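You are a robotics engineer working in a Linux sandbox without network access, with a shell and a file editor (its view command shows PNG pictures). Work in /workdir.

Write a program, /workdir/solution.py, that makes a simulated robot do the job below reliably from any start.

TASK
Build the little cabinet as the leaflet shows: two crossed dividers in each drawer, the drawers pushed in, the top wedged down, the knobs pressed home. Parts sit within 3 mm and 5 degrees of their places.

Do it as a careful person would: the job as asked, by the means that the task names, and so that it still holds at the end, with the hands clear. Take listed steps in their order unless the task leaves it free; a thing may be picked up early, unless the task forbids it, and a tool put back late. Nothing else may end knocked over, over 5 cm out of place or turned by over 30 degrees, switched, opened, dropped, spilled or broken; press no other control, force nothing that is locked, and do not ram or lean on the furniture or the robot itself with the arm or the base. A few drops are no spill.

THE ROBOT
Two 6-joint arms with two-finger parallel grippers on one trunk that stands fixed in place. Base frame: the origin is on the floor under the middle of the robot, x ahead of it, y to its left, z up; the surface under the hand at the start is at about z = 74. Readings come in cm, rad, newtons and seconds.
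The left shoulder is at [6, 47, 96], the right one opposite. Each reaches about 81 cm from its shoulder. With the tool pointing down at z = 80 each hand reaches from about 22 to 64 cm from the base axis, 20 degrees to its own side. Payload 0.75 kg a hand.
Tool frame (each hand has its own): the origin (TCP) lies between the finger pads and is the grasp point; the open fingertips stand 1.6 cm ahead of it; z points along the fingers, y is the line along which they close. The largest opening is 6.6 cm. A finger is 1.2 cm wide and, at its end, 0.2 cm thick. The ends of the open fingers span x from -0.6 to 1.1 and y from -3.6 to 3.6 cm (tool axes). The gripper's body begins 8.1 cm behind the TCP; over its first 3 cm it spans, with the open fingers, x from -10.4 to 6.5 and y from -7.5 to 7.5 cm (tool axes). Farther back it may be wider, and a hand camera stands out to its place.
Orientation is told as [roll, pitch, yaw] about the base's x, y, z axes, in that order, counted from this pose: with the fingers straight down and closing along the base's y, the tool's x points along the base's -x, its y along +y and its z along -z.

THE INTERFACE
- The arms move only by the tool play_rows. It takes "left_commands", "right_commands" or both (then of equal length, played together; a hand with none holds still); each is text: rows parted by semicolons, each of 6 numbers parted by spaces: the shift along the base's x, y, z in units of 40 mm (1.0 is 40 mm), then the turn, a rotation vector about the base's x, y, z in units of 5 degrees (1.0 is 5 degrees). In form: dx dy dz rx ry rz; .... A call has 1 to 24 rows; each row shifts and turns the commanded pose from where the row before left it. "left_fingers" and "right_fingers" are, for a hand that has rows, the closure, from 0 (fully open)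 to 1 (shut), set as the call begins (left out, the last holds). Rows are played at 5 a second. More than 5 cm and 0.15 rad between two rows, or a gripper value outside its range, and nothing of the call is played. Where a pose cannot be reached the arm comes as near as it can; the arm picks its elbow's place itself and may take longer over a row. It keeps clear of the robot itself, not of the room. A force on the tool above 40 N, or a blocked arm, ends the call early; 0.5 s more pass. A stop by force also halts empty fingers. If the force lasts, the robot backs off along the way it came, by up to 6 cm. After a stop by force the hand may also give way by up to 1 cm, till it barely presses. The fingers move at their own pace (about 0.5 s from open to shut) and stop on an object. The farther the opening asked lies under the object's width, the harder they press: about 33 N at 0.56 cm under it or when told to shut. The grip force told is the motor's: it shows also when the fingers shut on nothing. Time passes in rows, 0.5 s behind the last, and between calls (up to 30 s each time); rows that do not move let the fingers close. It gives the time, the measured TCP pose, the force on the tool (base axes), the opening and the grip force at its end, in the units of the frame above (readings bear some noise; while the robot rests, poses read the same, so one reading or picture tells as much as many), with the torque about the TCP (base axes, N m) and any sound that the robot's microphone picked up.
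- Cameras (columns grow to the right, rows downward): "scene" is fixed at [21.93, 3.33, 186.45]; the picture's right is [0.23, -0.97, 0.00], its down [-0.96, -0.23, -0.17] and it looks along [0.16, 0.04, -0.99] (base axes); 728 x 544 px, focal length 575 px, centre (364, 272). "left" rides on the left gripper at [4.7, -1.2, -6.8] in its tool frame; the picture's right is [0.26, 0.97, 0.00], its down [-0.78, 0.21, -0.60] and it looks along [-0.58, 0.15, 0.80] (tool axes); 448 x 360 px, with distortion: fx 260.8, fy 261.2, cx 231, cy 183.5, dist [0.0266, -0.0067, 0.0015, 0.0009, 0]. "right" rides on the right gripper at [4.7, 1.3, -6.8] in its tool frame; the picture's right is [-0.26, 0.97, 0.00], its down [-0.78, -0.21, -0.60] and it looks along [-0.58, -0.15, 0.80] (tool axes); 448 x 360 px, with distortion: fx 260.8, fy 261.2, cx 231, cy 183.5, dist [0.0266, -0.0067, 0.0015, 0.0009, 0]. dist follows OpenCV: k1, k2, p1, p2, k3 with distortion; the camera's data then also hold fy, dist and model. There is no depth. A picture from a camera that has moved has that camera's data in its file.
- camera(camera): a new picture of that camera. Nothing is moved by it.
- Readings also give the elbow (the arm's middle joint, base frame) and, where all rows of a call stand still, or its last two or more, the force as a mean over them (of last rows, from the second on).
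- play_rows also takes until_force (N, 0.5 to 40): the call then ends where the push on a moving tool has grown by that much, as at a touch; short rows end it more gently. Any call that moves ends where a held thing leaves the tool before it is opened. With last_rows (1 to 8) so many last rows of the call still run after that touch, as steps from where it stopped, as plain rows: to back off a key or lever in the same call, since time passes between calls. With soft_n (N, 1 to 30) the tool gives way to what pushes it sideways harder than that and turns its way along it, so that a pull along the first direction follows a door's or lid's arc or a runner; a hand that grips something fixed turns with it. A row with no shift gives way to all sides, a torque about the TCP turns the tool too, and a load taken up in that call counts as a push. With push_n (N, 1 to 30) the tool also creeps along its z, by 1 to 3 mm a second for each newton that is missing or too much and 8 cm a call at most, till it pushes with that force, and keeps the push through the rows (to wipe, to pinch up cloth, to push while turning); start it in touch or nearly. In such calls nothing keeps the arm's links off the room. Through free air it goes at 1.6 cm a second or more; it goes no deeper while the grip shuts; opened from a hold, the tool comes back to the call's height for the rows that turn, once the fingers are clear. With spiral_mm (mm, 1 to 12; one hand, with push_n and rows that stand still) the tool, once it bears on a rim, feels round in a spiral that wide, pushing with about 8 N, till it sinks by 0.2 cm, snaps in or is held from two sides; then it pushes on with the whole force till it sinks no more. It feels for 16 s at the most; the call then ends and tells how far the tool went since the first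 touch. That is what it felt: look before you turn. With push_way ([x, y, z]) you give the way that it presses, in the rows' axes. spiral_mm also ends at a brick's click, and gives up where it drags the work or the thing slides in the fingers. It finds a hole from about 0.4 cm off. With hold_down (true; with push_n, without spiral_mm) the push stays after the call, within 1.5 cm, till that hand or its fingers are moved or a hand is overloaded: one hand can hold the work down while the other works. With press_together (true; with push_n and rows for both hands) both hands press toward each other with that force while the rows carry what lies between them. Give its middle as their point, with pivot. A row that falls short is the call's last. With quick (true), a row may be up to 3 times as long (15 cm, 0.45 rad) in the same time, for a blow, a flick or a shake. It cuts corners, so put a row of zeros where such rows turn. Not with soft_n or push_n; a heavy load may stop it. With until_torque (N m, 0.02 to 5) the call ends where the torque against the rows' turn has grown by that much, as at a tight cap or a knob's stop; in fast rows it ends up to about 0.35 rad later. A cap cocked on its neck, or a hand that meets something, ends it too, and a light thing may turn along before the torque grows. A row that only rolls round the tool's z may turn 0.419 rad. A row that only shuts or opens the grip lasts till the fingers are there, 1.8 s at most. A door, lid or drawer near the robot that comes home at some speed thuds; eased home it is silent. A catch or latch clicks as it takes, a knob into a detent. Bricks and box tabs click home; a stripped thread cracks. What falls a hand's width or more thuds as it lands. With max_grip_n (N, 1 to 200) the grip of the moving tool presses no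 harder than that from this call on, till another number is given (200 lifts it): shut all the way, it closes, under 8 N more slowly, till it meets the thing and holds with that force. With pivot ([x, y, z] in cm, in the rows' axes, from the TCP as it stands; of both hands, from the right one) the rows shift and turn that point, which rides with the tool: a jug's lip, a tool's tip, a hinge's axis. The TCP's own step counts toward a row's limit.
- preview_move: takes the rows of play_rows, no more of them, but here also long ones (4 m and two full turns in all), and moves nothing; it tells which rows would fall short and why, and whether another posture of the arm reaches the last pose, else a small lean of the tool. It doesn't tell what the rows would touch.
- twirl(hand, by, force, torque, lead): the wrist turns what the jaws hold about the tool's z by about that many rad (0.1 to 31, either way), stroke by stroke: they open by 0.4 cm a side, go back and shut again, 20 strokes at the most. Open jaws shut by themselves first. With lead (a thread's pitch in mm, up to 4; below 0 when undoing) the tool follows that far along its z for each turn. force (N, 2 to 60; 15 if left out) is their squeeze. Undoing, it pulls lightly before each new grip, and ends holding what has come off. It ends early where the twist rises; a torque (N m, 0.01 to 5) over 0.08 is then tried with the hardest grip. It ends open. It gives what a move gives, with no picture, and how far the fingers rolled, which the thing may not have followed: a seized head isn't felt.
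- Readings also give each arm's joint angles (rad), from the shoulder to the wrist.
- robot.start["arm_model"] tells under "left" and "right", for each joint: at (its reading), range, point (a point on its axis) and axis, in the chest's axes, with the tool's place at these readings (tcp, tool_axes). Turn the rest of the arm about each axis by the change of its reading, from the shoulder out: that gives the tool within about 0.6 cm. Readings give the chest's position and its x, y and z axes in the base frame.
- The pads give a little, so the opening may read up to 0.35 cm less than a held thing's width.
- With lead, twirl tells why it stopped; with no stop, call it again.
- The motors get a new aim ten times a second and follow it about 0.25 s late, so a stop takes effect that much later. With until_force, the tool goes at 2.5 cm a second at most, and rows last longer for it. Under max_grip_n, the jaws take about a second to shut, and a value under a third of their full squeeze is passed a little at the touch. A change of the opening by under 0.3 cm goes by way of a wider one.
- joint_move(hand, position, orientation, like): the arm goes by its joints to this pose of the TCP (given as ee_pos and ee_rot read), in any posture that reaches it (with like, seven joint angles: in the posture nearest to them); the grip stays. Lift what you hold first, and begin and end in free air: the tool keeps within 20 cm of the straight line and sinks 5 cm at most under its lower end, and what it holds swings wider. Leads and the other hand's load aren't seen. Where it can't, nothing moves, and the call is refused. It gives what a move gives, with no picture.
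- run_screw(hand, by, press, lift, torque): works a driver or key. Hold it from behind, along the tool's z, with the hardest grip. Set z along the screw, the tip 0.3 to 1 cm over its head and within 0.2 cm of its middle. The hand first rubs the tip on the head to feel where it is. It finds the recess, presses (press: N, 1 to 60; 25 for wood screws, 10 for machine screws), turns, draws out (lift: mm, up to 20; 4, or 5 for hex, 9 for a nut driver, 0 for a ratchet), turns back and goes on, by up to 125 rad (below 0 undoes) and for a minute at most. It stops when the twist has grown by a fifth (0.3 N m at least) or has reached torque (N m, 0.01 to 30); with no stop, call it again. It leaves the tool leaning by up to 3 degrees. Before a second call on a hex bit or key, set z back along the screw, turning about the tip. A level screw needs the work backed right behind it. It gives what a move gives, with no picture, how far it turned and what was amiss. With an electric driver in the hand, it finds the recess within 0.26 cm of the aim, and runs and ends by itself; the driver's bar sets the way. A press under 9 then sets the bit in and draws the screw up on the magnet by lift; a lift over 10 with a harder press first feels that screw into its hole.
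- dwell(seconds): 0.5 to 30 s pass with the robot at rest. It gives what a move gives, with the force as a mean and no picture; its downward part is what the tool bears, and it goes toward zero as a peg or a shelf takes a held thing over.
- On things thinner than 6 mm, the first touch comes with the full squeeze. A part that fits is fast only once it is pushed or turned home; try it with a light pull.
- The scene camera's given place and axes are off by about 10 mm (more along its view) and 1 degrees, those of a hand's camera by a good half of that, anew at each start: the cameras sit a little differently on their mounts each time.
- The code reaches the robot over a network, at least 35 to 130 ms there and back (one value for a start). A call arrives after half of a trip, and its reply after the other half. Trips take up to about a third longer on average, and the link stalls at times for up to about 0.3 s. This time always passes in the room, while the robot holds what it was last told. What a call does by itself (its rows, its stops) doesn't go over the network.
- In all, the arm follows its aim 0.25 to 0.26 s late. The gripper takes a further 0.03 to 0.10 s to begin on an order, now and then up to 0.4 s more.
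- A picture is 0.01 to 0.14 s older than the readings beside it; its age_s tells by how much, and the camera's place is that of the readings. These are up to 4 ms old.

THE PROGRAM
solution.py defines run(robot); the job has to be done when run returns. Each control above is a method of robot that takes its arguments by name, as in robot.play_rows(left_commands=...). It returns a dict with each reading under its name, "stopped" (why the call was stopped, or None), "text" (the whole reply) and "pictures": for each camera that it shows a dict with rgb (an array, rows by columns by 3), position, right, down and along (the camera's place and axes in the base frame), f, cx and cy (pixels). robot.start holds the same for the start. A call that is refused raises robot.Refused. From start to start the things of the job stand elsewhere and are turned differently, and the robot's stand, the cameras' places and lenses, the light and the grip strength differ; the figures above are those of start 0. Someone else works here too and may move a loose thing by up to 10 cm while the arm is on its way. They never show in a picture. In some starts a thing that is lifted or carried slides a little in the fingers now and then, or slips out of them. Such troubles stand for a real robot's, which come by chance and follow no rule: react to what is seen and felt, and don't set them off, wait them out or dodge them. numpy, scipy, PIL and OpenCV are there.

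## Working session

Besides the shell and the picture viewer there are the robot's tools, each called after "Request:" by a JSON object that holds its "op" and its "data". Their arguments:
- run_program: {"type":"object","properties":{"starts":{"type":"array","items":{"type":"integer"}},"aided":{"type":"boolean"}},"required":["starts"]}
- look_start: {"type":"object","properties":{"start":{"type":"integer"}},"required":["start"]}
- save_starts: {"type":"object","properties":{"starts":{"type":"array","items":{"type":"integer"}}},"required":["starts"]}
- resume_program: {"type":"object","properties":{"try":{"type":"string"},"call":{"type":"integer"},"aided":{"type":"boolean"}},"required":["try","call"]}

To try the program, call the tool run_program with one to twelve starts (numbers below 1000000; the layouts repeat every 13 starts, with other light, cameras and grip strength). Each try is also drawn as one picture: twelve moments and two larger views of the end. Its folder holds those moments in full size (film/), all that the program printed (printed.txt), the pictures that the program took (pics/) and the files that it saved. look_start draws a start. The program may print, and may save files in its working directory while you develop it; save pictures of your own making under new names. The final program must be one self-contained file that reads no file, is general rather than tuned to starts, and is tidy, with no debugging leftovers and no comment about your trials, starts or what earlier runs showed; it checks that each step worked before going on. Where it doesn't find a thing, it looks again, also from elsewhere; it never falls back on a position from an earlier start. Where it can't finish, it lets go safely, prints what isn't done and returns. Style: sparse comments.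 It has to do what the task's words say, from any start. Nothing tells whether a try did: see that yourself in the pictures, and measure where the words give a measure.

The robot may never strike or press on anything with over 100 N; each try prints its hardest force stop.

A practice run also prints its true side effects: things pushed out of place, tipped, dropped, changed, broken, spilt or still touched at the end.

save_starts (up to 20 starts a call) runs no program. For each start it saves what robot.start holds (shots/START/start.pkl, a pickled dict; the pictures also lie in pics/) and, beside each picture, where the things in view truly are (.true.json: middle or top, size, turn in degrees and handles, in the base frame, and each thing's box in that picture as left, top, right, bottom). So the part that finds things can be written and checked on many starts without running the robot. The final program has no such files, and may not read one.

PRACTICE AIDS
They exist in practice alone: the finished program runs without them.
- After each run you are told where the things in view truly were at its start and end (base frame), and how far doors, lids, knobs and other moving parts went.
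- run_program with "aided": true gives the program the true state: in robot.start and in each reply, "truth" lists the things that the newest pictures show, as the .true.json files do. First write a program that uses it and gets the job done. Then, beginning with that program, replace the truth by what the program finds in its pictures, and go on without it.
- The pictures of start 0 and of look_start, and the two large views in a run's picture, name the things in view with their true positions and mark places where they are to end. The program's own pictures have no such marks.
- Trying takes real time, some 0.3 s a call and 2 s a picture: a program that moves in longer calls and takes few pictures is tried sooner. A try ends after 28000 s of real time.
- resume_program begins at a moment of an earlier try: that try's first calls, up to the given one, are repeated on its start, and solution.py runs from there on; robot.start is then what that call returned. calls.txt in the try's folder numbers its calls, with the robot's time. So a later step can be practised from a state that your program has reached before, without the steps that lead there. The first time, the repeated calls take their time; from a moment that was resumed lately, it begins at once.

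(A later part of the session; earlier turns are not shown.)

View /workdir/v/a.png

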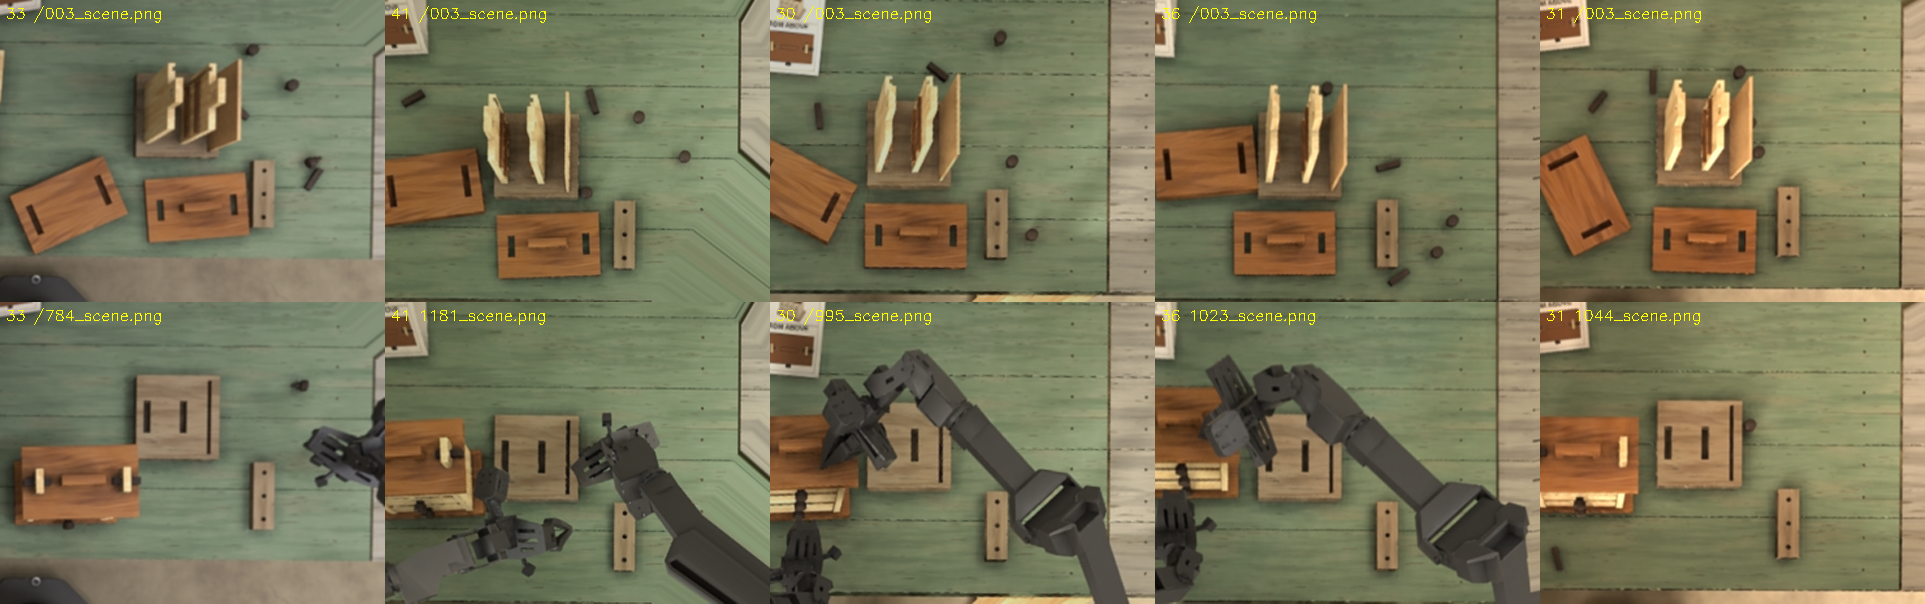

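```bash
cd /workdir; ls; wc -l src/*.py; cat cfg.json; cat x3.py
```

```text
build.py
cfg.json
dev.py
dims.py
e.py
e1.py
e2.py
e3.py
e4.py
e5.py
e6.py
ed.py
mall.sh
mk.sh
mock.py
old
pics
pv.py
runs
sheet.py
shots
show.py
solution.py
src
src_bak_0040
src_bak_0310
src_bak_0445
src_bak_0640
src_bak_2320
start0
t10.py
t11.py
t12.py
t13.py
t14.py
t15.py
t16.py
t17.py
t18.py
t19.py
t20.py
t21.py
t22.py
t23.py
t24.py
t30.py
t31.py
t32.py
t33.py
t34.py
t35.py
t36.py
t37.py
t38.py
t39.py
t40.py
t41.py
t42.py
t43.py
t44.py
t45.py
t46.py
t47.py
t48.py
t48b.py
t49.py
t5.py
t50.py
t51.py
t6.py
t7.py
t8.py
t9.py
v
x1.py
x2.py
x3.py
x4.py
x5.py
x_dev.py
   124 src/a_geom.py
    45 src/b_kin.py
   141 src/c_shape.py
    93 src/d_parts.py
   302 src/e_vision.py
   286 src/f_find.py
   168 src/g_arm.py
   298 src/h_bench.py
   258 src/i_survey.py
   308 src/j_plan.py
   459 src/k_hands.py
   107 src/l_press.py
   222 src/m_job.py
    28 src/n_run.py
  2839 total
{"go_on":true}
def run(robot):
    cfg = json.load(open('/workdir/cfg.json'))
    if cfg.get('resume'):
        j = load_state(cfg['resume'], robot); j.n = 500
    else:
        j = Dev(robot)
        if not j.step('begin', j.begin): return
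    j.drops = cfg.get('drops', ())
    S = dev_steps(j); names = [n for n, _ in S]
    for name, f in S[names.index(cfg.get('first', 'foot')):names.index(cfg.get('last', 'check')) + 1]:
        if not j.step(name, f) and not cfg.get('go_on'): break
    if cfg.get('last', 'check') == 'check': j.leave()
```

```bash
cd /workdir; cat src/i_survey.py
```

```text
NAMES = {FOOT: "foot", TOP: "top", DRAWER: "drawer", SIDES[1]: "left side", SIDES[-1]: "right side", BACK: "back",
         LONG_DIVIDER: "long divider", SHORT_DIVIDER: "short divider", WEDGE: "wedge", KNOB: "knob",
         PANEL_RACK: "panel rack", DIVIDER_RACK: "divider rack", KNOB_BLOCK: "block"}
QUARTER = math.pi / 2
STATIONS = [{side: forward(side, vec(swing * sign, lean, bend, 0, 1.6, 0))[0] for side, (swing, lean, bend) in (
    (outer, (0.18, 0.3, 1.0)), (inner, (-1.15, 0.6, 0.65))) for sign in [np.sign(SHOULDER[side][1])]}
    for outer, inner in itertools.permutations(SHOULDER)] + [PARKED]
# The ways in which the small parts lie, the usual one first.
RESTS = {WEDGE: [resting(WEDGE, turn) for turn in (np.zeros(3), EX * QUARTER, -EX * QUARTER,
                                                   rotvec(rot(EY * 0.098) @ rot(EX * math.pi)))],
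         KNOB: [resting(KNOB, EY * turn) for turn in (QUARTER, 0.385, -QUARTER)]}


def part(shape, local=None, parent=None):
    return Frame(resting(shape) if local is None else local, parent, shape, NAMES[shape])


def panel_rack():
    rack = part(PANEL_RACK)
    return [rack, part(SIDES[1], pose((0, 6, 2.2)), rack), part(SIDES[-1], pose((0, -1.02, 2.2)), rack),
            part(BACK, moved(flat(0, -6.02, 0.55, -QUARTER), turn=0.037 * EX), rack)]


def divider_rack():
    rack = part(DIVIDER_RACK)
    return [rack] + [part(shape, slot, rack) for slot, shape in SLOTS]


def middle_of(thing):
    return apply(thing.T, thing.shape.middle)


class Survey(Bench):
    """Finds the parts and learns the errors of the cameras and the arms."""

    def all_of(self, *shapes):
        return [thing for thing in self.things if thing.shape in shapes]

    def the(self, shape):
        return self.all_of(shape)[0]

    def find_mounts(self):
        for arm in self.arms:
            view = View(self.robot.start["pictures"][arm.side], arm.camera)
            Fit([view], arm.fingers, arm.fingers, [arm.camera], spread((0.5, 0.5, 0.9), 0.007), 3).search(4, 4000)

    def spot(self, view, members, yaws, besides=(), count=4):
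        """Puts an assembly where the scene picture shows it; tells how well it matches there."""
        root, results = members[0], []
        root.local = rest = resting(root.shape)
        known = [thing for thing in self.things if thing not in members] + list(besides)
        for T in flat_places(view, members, np.array(yaws) * DEG, count, known):
            root.local = T @ rest
            fit = Fit([view], members, members + known, [root], lying(root.T, 0.6, 0.06), 3).refine((4, 3, 2))
            results.append((fit.score, fit.overall(), root.local))
        _, match, root.local = max(results, key=lambda result: result[0])
        return match

    def spot_plates(self, view):
        """The top and the foot have one outline, so both ways of telling them apart are tried."""
        results = []
        for shapes in ((TOP, FOOT), (FOOT, TOP)):
            first, second = plates = [part(shape) for shape in shapes]
            match = self.spot(view, [first], range(0, 180, 5)) + self.spot(view, [second], range(0, 180, 5), [first])
            results.append((match, plates))
        return max(results, key=lambda result: result[0])[1]

    def whole_table(self):
        """A scene view pieced together from pictures with the arms in several places; it leaves them parked."""
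        images, weights = [], []
        for k, stations in enumerate(STATIONS):
            for side, T in stations.items():
                self.place_joints(getattr(self, side), T)
            view = self.view()
            clear = cv2.distanceTransform(np.uint8(~silhouette(view, view.blockers)), cv2.DIST_L2, 3)
            images.append(view.rgb), weights.append(np.exp(clear.clip(0, 50) / 3 + k)[..., None])
        rgb = np.sum(np.multiply(images, weights), 0) / np.sum(weights, 0)
        return View({**self.robot.start["pictures"]["scene"], "rgb": rgb.round().astype(np.uint8)}, self.scene_camera)

    def find_large_parts(self, view):
        """Finds them all anew, and corrects the camera's pose by them; tells how well each then matches."""
        def keep(root, *members):
            self.add(root, lying(root.T, 6, 0.2, 0.02, 0.002))
            for member in members:
                self.add(member, spread(0.07, (0.015, 0.03 if member.shape is BACK else 0.01, 0.01)))
        self.things.clear()
        self.belief.reset(self.scene_camera, spread((0.8, 0.8, 1.3), 0.015))
        for drawer in (part(DRAWER) for _ in range(3)):
            self.spot(view, [drawer], range(0, 360, 5))
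            keep(drawer)
        for plate in self.spot_plates(view):
            keep(plate)
        for members in (panel_rack(), divider_rack(), [part(KNOB_BLOCK)]):
            self.spot(view, members, range(-20, 21, 5))
            keep(*members)
        return self.learn([view], near=True)

    def find_again(self, view, root, match):
        """Searches a scene picture for a better place of a large part; tells how well it then matches."""
        members, before = [root] + [thing for thing in self.things if thing.parent and thing.root is root], root.local
        found = self.spot(view, members, yaw_of(before) / DEG + np.arange(-45, 46, 5))
        if found < max(0.65, match + 0.08) or norm(root.place - before[:3, 3]) > 20:
            root.local = before
            return match
        self.belief.reset(root, lying(root.T, 0.3, 0.03, 0.02, 0.002))
        self.learn([view], near=True)
        return found

    def astray(self, matches, limit):
        """The large parts on the table that do not match the pictures."""
        return [thing for thing, share in matches.items()
                if share < limit and thing.parent is None and thing.shape not in (*RESTS, *BOARDS) and thing not in self.lost]

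    def check_scene(self):
        """Looks at the whole table and finds anew what has been moved; tells whether all was found."""
        matches = self.look(None)
        return all([self.find_again(self.views[0], thing, matches[thing]) > 0.55 for thing in self.astray(matches, 0.7)])

    def map_table(self, view):
        self.table, leaflet = table_and_leaflet(view, self.things)
        self.fixtures[1:] = [Frame(np.eye(4), None, leaflet)] if leaflet else []

    def candidates(self, view):
        """What may be a wedge or a knob in the view, the plainest first."""
        return [part(shape, flat(*place, 0, yaw or 0) @ RESTS[shape][0])
                for place, yaw in dark_spots(view, self.things, self.table) for shape in [KNOB if yaw is None else WEDGE]]

    def note_small_parts(self, view):
        self.spots = self.candidates(view)[:5 - len(self.all_of(WEDGE, KNOB))]

    def recognise(self, view, place):
        """The small part that a close view shows about a place, or None."""
        fits = []
        for shape, rests in RESTS.items():
            for k, rest in enumerate(rests):
                for yaw in range(0, 360, 360 if shape is KNOB and k != 1 else 30):
                    thing = part(shape, flat(*place[:2], 0, yaw * DEG) @ rest)
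                    fit = Fit([view], [thing], self.things + [thing], [thing], lying(thing.T, 0.6, 0.15), 2.5)
                    for twist in fit.guesses(1, 600):
                        fit.step_by(twist)
                        fits.append((fit.refine((4, 2)), 1.0 if k else 1.08))
        fits.sort(key=lambda entry: -entry[0].score * entry[1])
        fits = [(fit.search(2, 600), odds) for fit, odds in fits[:6]]
        if fits:
            best = max(fits, key=lambda entry: entry[0].score * entry[1])[0]
            if best.overall() > 0.55:
                return best.shown[0]
        return None

    def identify(self, spot):
        """Looks at a spot closely; gives the part that lies there, or None."""
        point, thing = middle_of(spot), None
        for arm in sorted(self.arms, key=lambda arm: norm(point - SHOULDER[arm.side])):
            across = spot.T[:3, 1] * (spot.shape is WEDGE)
            if arm.held is None and self.observe(arm, [spot], point, 15, lambda along: abs(along @ across) - 4 * abs(along[2] + 0.75)):
                self.look(arm)
                thing = self.recognise(self.views[0], point)
                if thing:
                    self.add(thing, lying(thing.T, 0.3, 0.05, 0.02, 0.002))
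                    self.learn(self.views, near=True)
                    break
        self.spots.remove(spot)
        return thing

    def find_fallen(self, thing, point):
        """Searches about a point for a large part that may lie in any way; gives the seat that it has dropped into, if any."""
        known, seats = [other for other in self.things if other.root is not thing], list(filter(None, (thing.home, thing.seat)))
        arm = min(self.arms, key=lambda arm: (arm.held is not None, norm(point - SHOULDER[arm.side])))
        side, thinnest = self.rng.normal(size=3), (thing.shape.high - thing.shape.low).argmin()
        self.look(None)
        views = [self.views[0].frozen(self.fixtures[1:])]
        for subjects, distance, liking in (([], 14, lambda along: along @ side - 5 * abs(along[2] + 0.85)),
                                           ([thing], 9, lambda along: 2 * abs(along @ thing.T[:3, thinnest]) - along @ side / 2)):
            if self.observe(arm, subjects, middle_of(thing) if subjects else point, distance + 1.6 * thing.shape.radius, liking):
                self.look(arm)
                views.append(self.views[0].frozen(self.fixtures[1:]))
            match, thing.local = Fall(views, thing.shape, point, known, self.rng).best([thing.T] + [seat.T for seat in seats])
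            self.belief.reset(thing, spread(0.2, 0.04))
        if match < 0.6:
            raise Trouble(f"the fallen {thing.name} is not to be seen")
        corners = thing.shape.corners
        return next((seat for seat in seats if seat.parent and np.allclose(
            np.sort(apply(inv(seat.T) @ thing.T, corners), 0), np.sort(corners, 0), atol=0.5)), None)

    def overviews(self):
        """Views of the table: from the scene camera, then from the hands."""
        for arm in self.arms:
            self.park(arm)
        self.check_scene()
        yield self.views[0]
        for x, y in itertools.product((35, 58), (-38, -14, 10, 34)):
            arm = self.left if y > 0 else self.right
            if self.observe(arm, [], vec(x, y, TABLE), 32, lambda along: -4 * along[2]):
                self.look(arm)
                yield self.views[0]

    def find_small_part(self, shape):
        """Searches the table till a loose wedge or knob is known."""
        views = self.overviews()
        while all(thing.parent for thing in self.all_of(shape)):
            if self.spots:
                self.identify(min(self.spots, key=lambda spot: spot.shape is not shape))
            elif view := next(views, None):
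                self.note_small_parts(view)
            else:
                raise Trouble(f"no {NAMES[shape]} is to be seen")

    def vantages(self, arm, point, distance):
        """Postures from which the hand's camera looks at the point, and the camera's pose at each."""
        for heading, lean, roll in itertools.product(range(0, 360, 30), (0, 22, 44, 66), (0, 60, 180, 300)):
            if lean or not roll:
                T = pose(R=tool_axes(heading * DEG, lean * DEG, roll * DEG))
                camera = T @ arm.camera.local
                T[:3, 3] = point - distance * camera[:3, 2] - camera[:3, 3]
                q = arm.solve(T) if camera[2, 2] < -0.15 else None
                if q is not None:
                    yield q, T @ arm.camera.local

    def observe(self, arm, subjects, point, distance=17.0, liking=lambda along: 0.0):
        """Brings a hand's camera to where it sees most of the subjects' edges near the point."""
        near = [t for t in self.obstacles([arm.tool]) + self.other(arm).body
                if norm(middle_of(t) - point) < distance + t.shape.radius + 5]
        options = [(0.5 * strain(q[None]) + 0.02 * rows_between(arm.q, q) - liking(camera[:3, 2]) + extra, q, camera[:3, 3])
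                   for scale, extra in ((1, 0), (1.4, 0.5), (2, 1.5)) for q, camera in self.vantages(arm, point, scale * distance)]
        rated = []
        for cost, q, eye in sorted(options, key=lambda option: option[0]):
            if len(rated) < 14 and self.clearance(arm, [q], None if arm.held else OPEN, self.cargo(arm))[0] > 1.5:
                for subject in subjects:
                    points = apply(subject.T, subject.shape.samples(apply(inv(subject.T), eye), 0.04)[0])
                    points = points[np.linalg.norm(points - point, axis=1) < 0.55 * distance]
                    for thing in near:
                        points = points[~thing.shape.hides(apply(inv(thing.T), eye), apply(inv(thing.T), points))]
                    cost -= math.log(len(points) + 1) / len(subjects)
                rated.append((cost, q))
        for _, q in sorted(rated, key=lambda option: option[0])[:3]:
            path = self.route(arm, q, None if arm.held else OPEN)
            if path:
                self.run_along(arm, path, None if arm.held else OPEN)
                return True
        return False

    def find_arm_errors(self):
        """Looks at the parts from several sides with each hand."""
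        foot, top, rack, dividers = map(self.the, (FOOT, TOP, PANEL_RACK, DIVIDER_RACK))
        drawers = sorted(self.all_of(DRAWER), key=lambda drawer: drawer.place[0])
        tours = {self.right: ((top, 20, 60), (foot, 80, 45), (rack, -20, 45), (top, 120, 70), (rack, 40, 70)),
                 self.left: ((drawers[1], -20, 60), (foot, -80, 45), (dividers, 20, 45), (drawers[0], -120, 70),
                             (drawers[2], -40, 70))}
        for arm, tour in tours.items():
            good = 0
            for thing, heading, dip in tour:
                wanted = rot(EZ * heading * DEG) @ rot(EY * dip * DEG) @ EX
                if self.observe(arm, [thing], thing.place + EZ * (8 if thing is rack else 1), 27 if good < 2 else 22,
                                lambda along: 6 * along @ wanted):
                    good += self.look(arm).get(thing, 0) > 0.5
            self.park(arm)
            if good < 3:
                raise Trouble(f"the {arm.side} hand's camera does not find the parts")
```

```bash
cd /workdir; cat src/k_hands.py
```

```text
def slippage(now, before):
    """How far a thing has slid or turned in the fingers between two of its poses in the hand."""
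    off = now @ inv(before)
    return max(norm(apply(off, FINGER_TIP) - FINGER_TIP), 4 * norm(rotvec(off[:3, :3])))


class Hands(Planner):
    """Takes parts, feels them into their seats and lets them go."""

    def seated(self, thing, seat, short=0.0):
        """Takes the thing to be in its seat, about so far from home."""
        thing.put(seat.short_by(np.clip(short, 0, 0.8 * seat.depth)), seat.parent)
        thing.seat = seat
        self.belief.reset(thing, spread_about(pose(seat.lead), 0.05 + 0.12 * np.abs(seat.own_way), seat.wobble))

    def unsure(self, thing, shift, turn):
        """Allows that the thing has moved, in the ways that are open to it."""
        if self.holder(thing):
            tip = inv(thing.local) @ pose(FINGER_TIP - EZ)
            covariance = spread_about(tip, (shift, 0.1 * shift, shift), (0.2 * turn, turn, 0.2 * turn))
        elif thing.parent is None:
            covariance = lying(thing.T, shift, turn, *(shift, turn) * (thing.shape in BOARDS))
            for side in self.all_of(*SIDES.values()):
                if side.parent is thing and self.the(TOP).parent is not thing:
                    self.belief.loosen(side, spread(0.1 * min(shift, 0.3), min(2 * turn, 0.04) * vec(1, 0.2, 0.1)))
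        elif thing.seat:
            self.seated(thing, thing.seat, thing.seat.shortfall(thing))
            covariance = spread(min(shift, 0.25 * thing.seat.depth) * thing.seat.own_way, 0)
        else:
            covariance = spread(min(0.5 * shift, 0.3), min(0.5 * turn, 0.06))
        self.belief.loosen(thing, covariance)

    def confirm(self, things, *arms):
        """Looks, and widens the search till those of the things that should be in view are found, with what bears them."""
        bases = {thing.root: middle_of(thing.root) for thing in things if thing.root in self.things}
        drawers = [drawer for drawer in self.all_of(DRAWER) if drawer.parent in bases]
        matches, views = self.look(*arms), self.views
        for stage, widening in enumerate(((0.3, 0.05), (0.5, 0.1), (1.2, 0.25), None)):
            lost = ([thing for thing in bases if matches.get(thing, 1) < 0.52]
                    or [thing for thing in things if matches.get(thing, 1) < 0.5])
            crept = [drawer for drawer in drawers if matches.get(drawer, 1) < 0.5 and stage < 2]
            if not lost and not crept:
                break
            if widening is None:
                raise Trouble(f"the {lost[0].name} is not where it was")
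            if stage == 1 and any(thing.parent is None and thing.shape not in RESTS for thing in lost):
                self.check_scene()
            for thing in lost + crept:
                self.unsure(thing, *widening)
            for arm in arms:
                self.belief.loosen(arm, ARM_DRIFT * 100 * bool(lost))
            matches, self.views = self.learn(views), views
        for thing, place in bases.items():
            if norm(middle_of(thing) - place) > 1.5:
                raise Trouble(f"the {thing.name} has been moved")

    def shows_dark(self, thing, view):
        """Whether the view is as dark as a wedge or a knob where the thing should be."""
        points = apply(thing.T, 0.4 * thing.shape.middle + 0.6 * thing.shape.skin(0.4))
        points = points[view.sees(points, [other for other in self.things if other is not thing])]
        columns, rows = view.project(points).astype(int).T
        return len(points) > 10 and np.median(view.image[rows, columns, 0]) < 80

    def inspect(self, thing):
        """Looks at a mounted thing with either free hand; a small part that is not there is taken for lost."""
        point, small, missed = middle_of(thing), thing.shape in RESTS, False
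        for arm in sorted(self.arms, key=lambda arm: norm(point - SHOULDER[arm.side])):
            if not arm.held and self.observe(arm, [thing], point):
                self.confirm([thing.root], arm)
                self.unsure(thing, 0.4, 0.04)
                if self.learn(self.views).get(thing, 0) > 0.55 or (small and self.shows_dark(thing, self.views[0])):
                    return
                missed = True
        if missed:
            if small and thing not in self.fast:
                self.things.remove(thing)
            raise Trouble(f"the {thing.name} is not in its place")

    def holds(self, arm):
        return -0.45 < arm.gap - arm.plan.grip.width < 0.3

    def check_hold(self, arm):
        if not self.holds(arm):
            raise Trouble(f"the {arm.held.name} is not held")

    def find_in_hand(self, arm):
        """Looks at the held thing, which may have slid in the fingers; tells how far it is from the planned grip."""
        self.check_hold(arm)
        thing, start, planned = arm.held, arm.held.local, inv(arm.plan.grip.T)
        self.views = [self.view(arm)]

        def tried(local, shift, turn, odds):
            thing.local = local
            prior = spread_about(inv(local) @ pose(FINGER_TIP), (shift, 0.04, shift), (0.015, turn, 0.015))
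            fit = Fit(self.views, [thing], self.things, [thing], prior, 4).search(1, 500)
            return fit.score * odds, fit.overall(), thing.local, prior
        results, down = [tried(start, 0.1, 0.012, 1.0), tried(start, 0.25, 0.06, 0.78)], arm.tool.T[2, :3] * (-1, 0, -1)
        if results[0][1] < 0.75:
            results += [tried(moved(planned, drop * down, turn * EY, FINGER_TIP), 0.25, 0.06, 0.65)
                        for drop in (0, 0.6, 1.2, 1.8) for turn in (0, -0.17, 0.17, -0.5, 0.5)]
        _, match, local, prior = max(results, key=lambda result: result[0])
        thing.local = local if match > 0.5 else start
        if match <= 0.5:
            raise Trouble(f"the {thing.name} is not to be seen in the hand")
        self.belief.loosen(thing, prior / 4)
        self.learn(self.views)
        return slippage(thing.local, planned)

    def grasp(self, thing, plan):
        arm, grip = plan.arm, plan.grip

        def target():
            return thing.T @ plan.like @ grip.T
        self.travel(arm, arm.solve(backed(target(), STAND_OFF)), grip.opening, not self.holder(thing))
        for _ in range(3):
            self.unsure(thing, 0.06, 0.01)
            self.confirm([thing], arm)
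            if norm(backed(target(), STAND_OFF)[:3, 3] - arm.tool.place) < 0.8:
                break
            self.slide(arm, backed(target(), STAND_OFF))
        self.follow(arm, self.line(arm, backed(target(), STAND_OFF), backed(target(), 1), 1.0)
                    + self.line(arm, backed(target(), 1), target(), 0.5))
        self.settle(arm, target(), 0.13)
        self.rest(arm, 0, 3)
        arm.plan = plan
        if not self.holds(arm):
            self.let_go(arm)
            raise Trouble(f"the fingers missed the {thing.name}")
        slip = inv(arm.tool.T) @ target() @ pose(FINGER_TIP)
        thing.put(arm.tool.T @ pose(slip[:3, 3] * (1, 0, 1), rot(EY * rotvec(slip[:3, :3])[1]))
                  @ inv(grip.T @ pose(FINGER_TIP)), arm.tool)
        self.belief.reset(thing, spread_about(grip.T @ pose(FINGER_TIP), (0.1, 0.05, 0.1), (0.015, 0.02, 0.015)))
        arm.held = thing

    def pick(self, thing, plan):
        """Takes the thing and lifts it clear; if it slides in the fingers, sets it down and takes it anew."""
        arm, parent = plan.arm, thing.parent
        fallen = parent is None and thing.shape in BOARDS
        if fallen:
            self.lost[thing] = middle_of(thing)
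        for tries_left in (3, 2, 1, 0):
            self.grasp(thing, plan)
            start, arm.load = thing.T, KINDS[thing.shape].mass
            if fallen:
                del self.lost[thing]
            elif parent is None:
                thing.home = Seat(start)
            elif thing.home is None:
                thing.home = Seat(inv(parent.T) @ start, parent, RACK_DEPTH, [thing.shape.low * EZ])
            self.slide(arm, moved(arm.tool.T, LIFT * EZ), 0.6)
            if self.find_in_hand(arm) < 0.6 or fallen or not tries_left:
                return
            self.slide(arm, moved(self.carrying(arm, start), 0.1 * EZ), 0.4)
            self.release(arm, parent, start)
            plan.like = np.eye(4)
            self.belief.reset(thing, spread((0.2, 0.2, 0.05), (0.02, 0.02, 0.05)))

    def let_go(self, arm):
        arm.held, arm.load = None, 0.0
        self.rest(arm, arm.plan.grip.parting, 1)
        self.slide(arm, backed(arm.tool.T, 4), 0.8)

    def release(self, arm, parent, T):
        arm.load = 0.0
        self.rest(arm, rows=1)
        arm.held.put(T, parent)
        self.let_go(arm)

    def carrying(self, arm, T):
        """The tool's pose that brings the held thing to a pose."""
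        return T @ inv(arm.held.local)

    def lag(self, arm, seat):
        """How far the held thing's hindmost leading point is short of its seat, and how far the thing is beside its way."""
        off = apply(inv(seat.T) @ arm.held.T, seat.leads) - seat.leads
        along = off @ seat.own_way
        return -along.min(), off.mean(0) - along.mean() * seat.own_way

    def approach(self, arm, seat):
        """Carries the held thing to just before its seat and lines it up by sight; tells which hands see it."""
        self.travel(arm, arm.solve(self.carrying(arm, seat.short_by(seat.depth + HOVER, 5 * seat.entry))))
        self.unsure(seat.root, 0.05, 0.005)
        self.find_in_hand(arm)
        self.slide(arm, self.carrying(arm, seat.short_by(seat.depth + 1, 4 * seat.entry)), 0.6)
        self.confirm([arm.held, seat.root], arm)
        point = apply(seat.short_by(seat.depth), seat.lead)
        own = unit(point - arm.camera.place)
        if not self.observe(self.other(arm), [arm.held, seat.parent], point, liking=lambda along: -2 * abs(along @ own)):
            return [arm]
        self.confirm([arm.held, seat.root], self.other(arm))
        return self.arms

    def review(self, arm, seat, eyes):
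        """Looks after a touch, which may have turned the held thing in the fingers or shifted the work."""
        self.check_hold(arm)
        before = arm.held.local
        self.unsure(arm.held, 0.06, 0.05)
        self.unsure(seat.root, 0.08, 0.007)
        self.confirm([arm.held, seat.root], *eyes)
        if slippage(arm.held.local, before) > 1.2:
            arm.held.local = before
            raise Trouble(f"the {arm.held.name} has slid in the fingers")

    def dip(self, arm, seat, beside, deep):
        """Moves the held thing from just before its seat to so deep into it, allowing for how it drifted aside before."""
        drift = np.mean(seat.drifts[-3:] or [0], 0)
        aim = beside - drift ** 3 / (drift ** 2 + 0.1 ** 2)
        before, within = (self.carrying(arm, seat.short_by(seat.depth + ahead, aim)) for ahead in (0.4, -deep))
        self.slide(arm, before, 0.5)
        self.settle(arm, before, 0.09, apply(arm.held.local, seat.lead), 2)
        self.follow(arm, self.line(arm, before, within, 0.35))
        seat.drifts.append((self.lag(arm, seat)[1] - aim).clip(-0.4, 0.4))

    def peck(self, arm, seat, enters, play=0.07, tries=8):
        """Tries the held thing at its seat, each time where a hit is likeliest, till it enters."""
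        errors = self.rng.standard_t(3, (300, 3)) * 0.04 * (1 - np.abs(seat.own_way))
        odds, offset = np.ones(len(errors)), np.zeros(3)
        kinship = np.exp(-np.sum((errors[:, None] - errors) ** 2, 2) / (2 * play ** 2))
        for _ in range(tries):
            if enters(seat.entry + offset):
                return
            odds *= 1 - 0.6 * np.all(np.abs(self.lag(arm, seat)[1] - seat.entry - errors) < play, 1)
            offset = errors[np.argmax(kinship @ odds)]
            self.slide(arm, moved(arm.tool.T, -0.6 * seat.way), 0.5)
        raise Trouble(f"the {arm.held.name} does not enter")

    def drive(self, arm, seat, eyes, short=0.0, force=3.0):
        """Pushes the entered thing on along its way in stages, and rocks it where it sticks."""
        left, beside = self.lag(arm, seat)
        track, drift, stage, stalls = beside.clip(-0.1, 0.1) * (seat.entry == 0) + 0.5 * seat.entry, np.zeros(3), 0.9, 0

        def aim(distance):
            return self.carrying(arm, seat.short_by(max(distance, short - 0.15), track - drift))
        while left > short + (0.25 if stalls > 2 else 0.12):
            if stalls > 4 or left > seat.depth - 0.15:
                raise Trouble(f"the {arm.held.name} sticks")
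            if stalls:
                point = apply(arm.held.T, seat.lead)
                self.follow(arm, [arm.joints(moved(aim(left - 0.15 * k), self.rng.normal(0, 0.08, 3),
                                                   self.rng.normal(0, 0.01, 3), point)) for k in range(6)],
                            force=seat.way * force * stalls / 2)
            else:
                self.slide(arm, aim(left - stage), 0.5)
            wanted = min(left - short, 0.75 if stalls else stage)
            self.check_hold(arm)
            if stage < 1 or -arm.force @ seat.way > 7 or left - self.lag(arm, seat)[0] < wanted - 0.3:
                self.review(arm, seat, eyes)
            before, (left, beside) = left, self.lag(arm, seat)
            drift = (drift + (beside - track - (beside - track).clip(-0.1, 0.1)) * (seat.entry == 0)).clip(-0.3, 0.3)
            stalls = 0 if before - left > max(0.6 * wanted, 0.2) else stalls + 1
            stage = 0.9 if stalls else 1.8

    def work_in(self, arm, seat, eyes, short):
        def enters(beside):
            self.dip(arm, seat, beside, 0.65)
            self.review(arm, seat, eyes)
            left, beside = self.lag(arm, seat)
            return left < seat.depth - 0.33 and norm(beside - seat.entry) < 0.35
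        self.peck(arm, seat, enters)
        self.drive(arm, seat, eyes, short)

    def face(self, thing, way, plan, make_room=True):
        """Brings the shut fingers to just before the thing."""
        self.travel(plan.arm, plan.arm.solve(thing.T @ pose(-1.5 * way) @ plan.grip.T), 0, make_room)
        self.confirm([thing.root], plan.arm)

    def touch(self, thing, way, plan):
        """Lays the shut fingers against the thing."""
        near = thing.T @ pose(-0.5 * way) @ plan.grip.T
        self.slide(plan.arm, near, 0.5)
        self.settle(plan.arm, near, 0.12)
        self.slide(plan.arm, thing.T @ pose(0.1 * way) @ plan.grip.T, 0.3)

    def withdraw(self, arm, way):
        """Stops pressing and backs off."""
        self.follow(arm, [arm.q] * 3 + self.line(arm, arm.tool.T, moved(arm.tool.T, -3 * way), 0.8))

    def push(self, thing, seat, point, force=3.0):
        """Pushes a loose thing home with the shut fingers."""
        plan = self.plan_push(thing, seat, [point], self.arms, force * seat.way)
        if plan is None:
            raise Trouble(f"no hand reaches the {thing.name} to push it")
        arm = plan.arm
        self.face(thing, seat.own_way, plan)
        self.touch(thing, seat.own_way, plan)
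        try:
            home = seat.short_by(-0.2) @ plan.grip.T
            self.slide(arm, home, 0.4, force=seat.way * force / 2)
            self.follow(arm, [arm.joints(home)] * 4, force=seat.way * force)
            self.seated(thing, seat, (point - apply(inv(seat.T) @ arm.tool.T @ inv(plan.grip.T), point)) @ seat.own_way)
            self.unsure(seat.root, 0.15, 0.01)
        finally:
            self.withdraw(arm, seat.way)
        self.confirm([thing], arm)

    def insert(self, arm, seat, short=0.0):
        """Brings the held thing into a seat and lets it go."""
        thing, thing.seat = arm.held, seat
        eyes = self.approach(arm, seat)
        try:
            self.work_in(arm, seat, eyes, short)
        except Trouble:
            if self.holds(arm):
                self.slide(arm, moved(arm.tool.T, (self.lag(arm, seat)[0] - seat.depth - 1) * seat.way), 0.5)
            raise
        left = self.lag(arm, seat)[0] if seat.way[2] > -0.5 else 0.0
        self.release(arm, seat.parent, thing.T)
        self.seated(thing, seat, left)
        self.unsure(seat.root, 0.03, 0.005)
        self.confirm([thing], arm)

    def lay_down(self, arm, T):
        """Sets the held thing on the table."""
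        thing, seat = arm.held, Seat(T)
        self.travel(arm, arm.solve(self.carrying(arm, seat.short_by(HOVER))))
        self.find_in_hand(arm)
        self.slide(arm, self.carrying(arm, seat.short_by(0.4)), 0.5)
        self.settle(arm, self.carrying(arm, seat.short_by(0.4)), 0.2)
        self.slide(arm, self.carrying(arm, seat.short_by(-0.2)), 0.25)
        self.release(arm, None, moved(seat.T, (thing.place - seat.place) * (1, 1, 0)))
        self.belief.reset(thing, lying(thing.T, 0.3, 0.05, 0.02, 0.002))
        self.confirm([thing], arm)

    def put_back(self, arm):
        home = arm.plan.interim or arm.held.home
        if home and home.parent:
            self.insert(arm, home)
        elif home:
            self.lay_down(arm, home.T)

    def put_aside(self, arm):
        for T, _ in self.free_places(arm.held, arm.held.place[:2], ()):
            qs = [arm.solve(self.carrying(arm, moved(T, height * EZ))) for height in (0, HOVER)]
            if all(q is not None for q in qs) and self.room(arm, qs, None) < math.inf:
                return self.lay_down(arm, T)

    def move(self, thing, seat, plan):
        """Brings a thing to a place where it is to wait."""
        plan.interim = seat
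        self.pick(thing, plan)
        self.put_back(plan.arm)

    def hand_over(self, thing, T, giving, taking):
        self.pick(thing, giving)
        self.travel(giving.arm, giving.arm.solve(self.carrying(giving.arm, T)))
        self.find_in_hand(giving.arm)
        self.grasp(thing, taking)
        taking.arm.load, thing.home = KINDS[thing.shape].mass, None
        self.let_go(giving.arm)
        self.find_in_hand(taking.arm)

    def holder(self, thing):
        return next((arm for arm in self.arms if arm.held is thing), None)

    def relocate(self, thing, near, onward=lambda: 0.0, avoid=()):
        """Moves a thing to a better place on the table; tells whether there was one."""
        move = self.plan_move(thing, near, onward, avoid)
        if move:
            self.move(thing, *move)
        return bool(move)

    def shove(self, thing):
        """Pushes a thing that no grip takes some way along the table; it must then be found anew."""
        sweep = self.plan_shove(thing)
        if sweep:
            arm, start, end = sweep
            self.travel(arm, arm.solve(moved(start, LIFT * EZ)), 0)
            self.slide(arm, start, 0.6)
            self.settle(arm, start, 0.13)
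            thing.local = moved(thing.T, 0.6 * between(start, end)[0])
            self.mislay(thing)
            self.slide(arm, end, 0.5)
            self.slide(arm, moved(arm.tool.T, LIFT * EZ - 0.1 * between(start, end)[0]), 0.6)

    def make_handy(self, thing, placings):
        """Moves a thing that no grip brings to its seat to where one may; tells whether it could."""
        if thing.shape not in DIVIDERS:
            return thing.parent is None and self.relocate(thing, vec(35, 0), lambda: self.cost_of(thing, placings))
        if thing.parent and tilt_of(thing.T) < 0.3:
            return False
        stopover = self.plan_stopover(thing)
        if stopover:
            self.move(thing, *stopover[1:])
            return True
        return self.relocate(thing, thing.place[:2], lambda: (self.plan_stopover(thing) or [math.inf])[0])

    def fetch(self, thing, seat):
        """Takes a part in a grip that suits its seat, by way of other places or of the other hand if it must."""
        for _ in range(4):
            placings = self.placings(thing, seat)
            plan = self.plan(thing, placings)
            if (plan is None or plan.cost > AWKWARD) and thing.shape is BACK:
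                handover = self.plan_handover(thing, placings)
                if handover and (plan is None or handover[2].cost < plan.cost - 0.5):
                    return self.hand_over(thing, *handover)
            if plan:
                return self.pick(thing, plan)
            if not self.make_handy(thing, placings):
                break
        if thing.parent is None and thing.shape in (*RESTS, *DIVIDERS):
            self.shove(thing)
        raise Trouble(f"no grip brings the {thing.name} to its place")

    def mount(self, thing, seat):
        """Takes a part to its seat, from wherever it has got to."""
        if seat.has(thing):
            return self.inspect(thing)
        if not self.holder(thing):
            self.fetch(thing, seat)
        arm = self.holder(thing)
        self.insert(arm, seat, arm.plan.short)

    def mislay(self, thing):
        """Notes that the thing lies in an unknown way, somewhere below where it was."""
        if thing.shape in RESTS:
            self.things.remove(thing)
        else:
            self.lost[thing] = vec(*middle_of(thing)[:2], TABLE + 1.5)
            thing.put(flat(*middle_of(thing)[:2], 0, yaw_of(thing.T)) @ resting(thing.shape, levelling(thing.T)))
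            self.belief.reset(thing, spread(0.1, 0.01))

    def recover(self, afresh):
        """Gets a clear view after a trouble; to begin afresh, the hands put back what they hold."""
        for arm in self.arms:
            if arm.held and not self.holds(arm):
                self.mislay(arm.held)
                arm.held, arm.load = None, 0.0
            if arm.held and (afresh or arm.plan.interim or self.find_in_hand(arm) > 1.2):
                self.put_back(arm)
        for arm in self.arms:
            if arm.adrift or not arm.held:
                self.park(arm)
        self.anchor()
        for thing, point in list(self.lost.items()):
            seat = self.find_fallen(thing, point)
            if seat:
                self.seated(thing, seat)
            del self.lost[thing]
            for arm in self.arms:
                self.park(arm)
        if not self.check_scene():
            for arm in self.arms:
                self.park(arm)
            self.check_scene()
        self.things = [thing for thing in self.things if thing.parent or thing.shape not in RESTS]
        self.note_small_parts(self.views[0])

    def attempt(self, step, *arguments):
        """Does a step; after a trouble it looks again and tries anew."""
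        for count in range(8):
            try:
                if count:
                    self.recover(count % 2 == 0)
                else:
                    self.check_scene()
                return step(*arguments)
            except Trouble as trouble:
                last = trouble
        raise last
```

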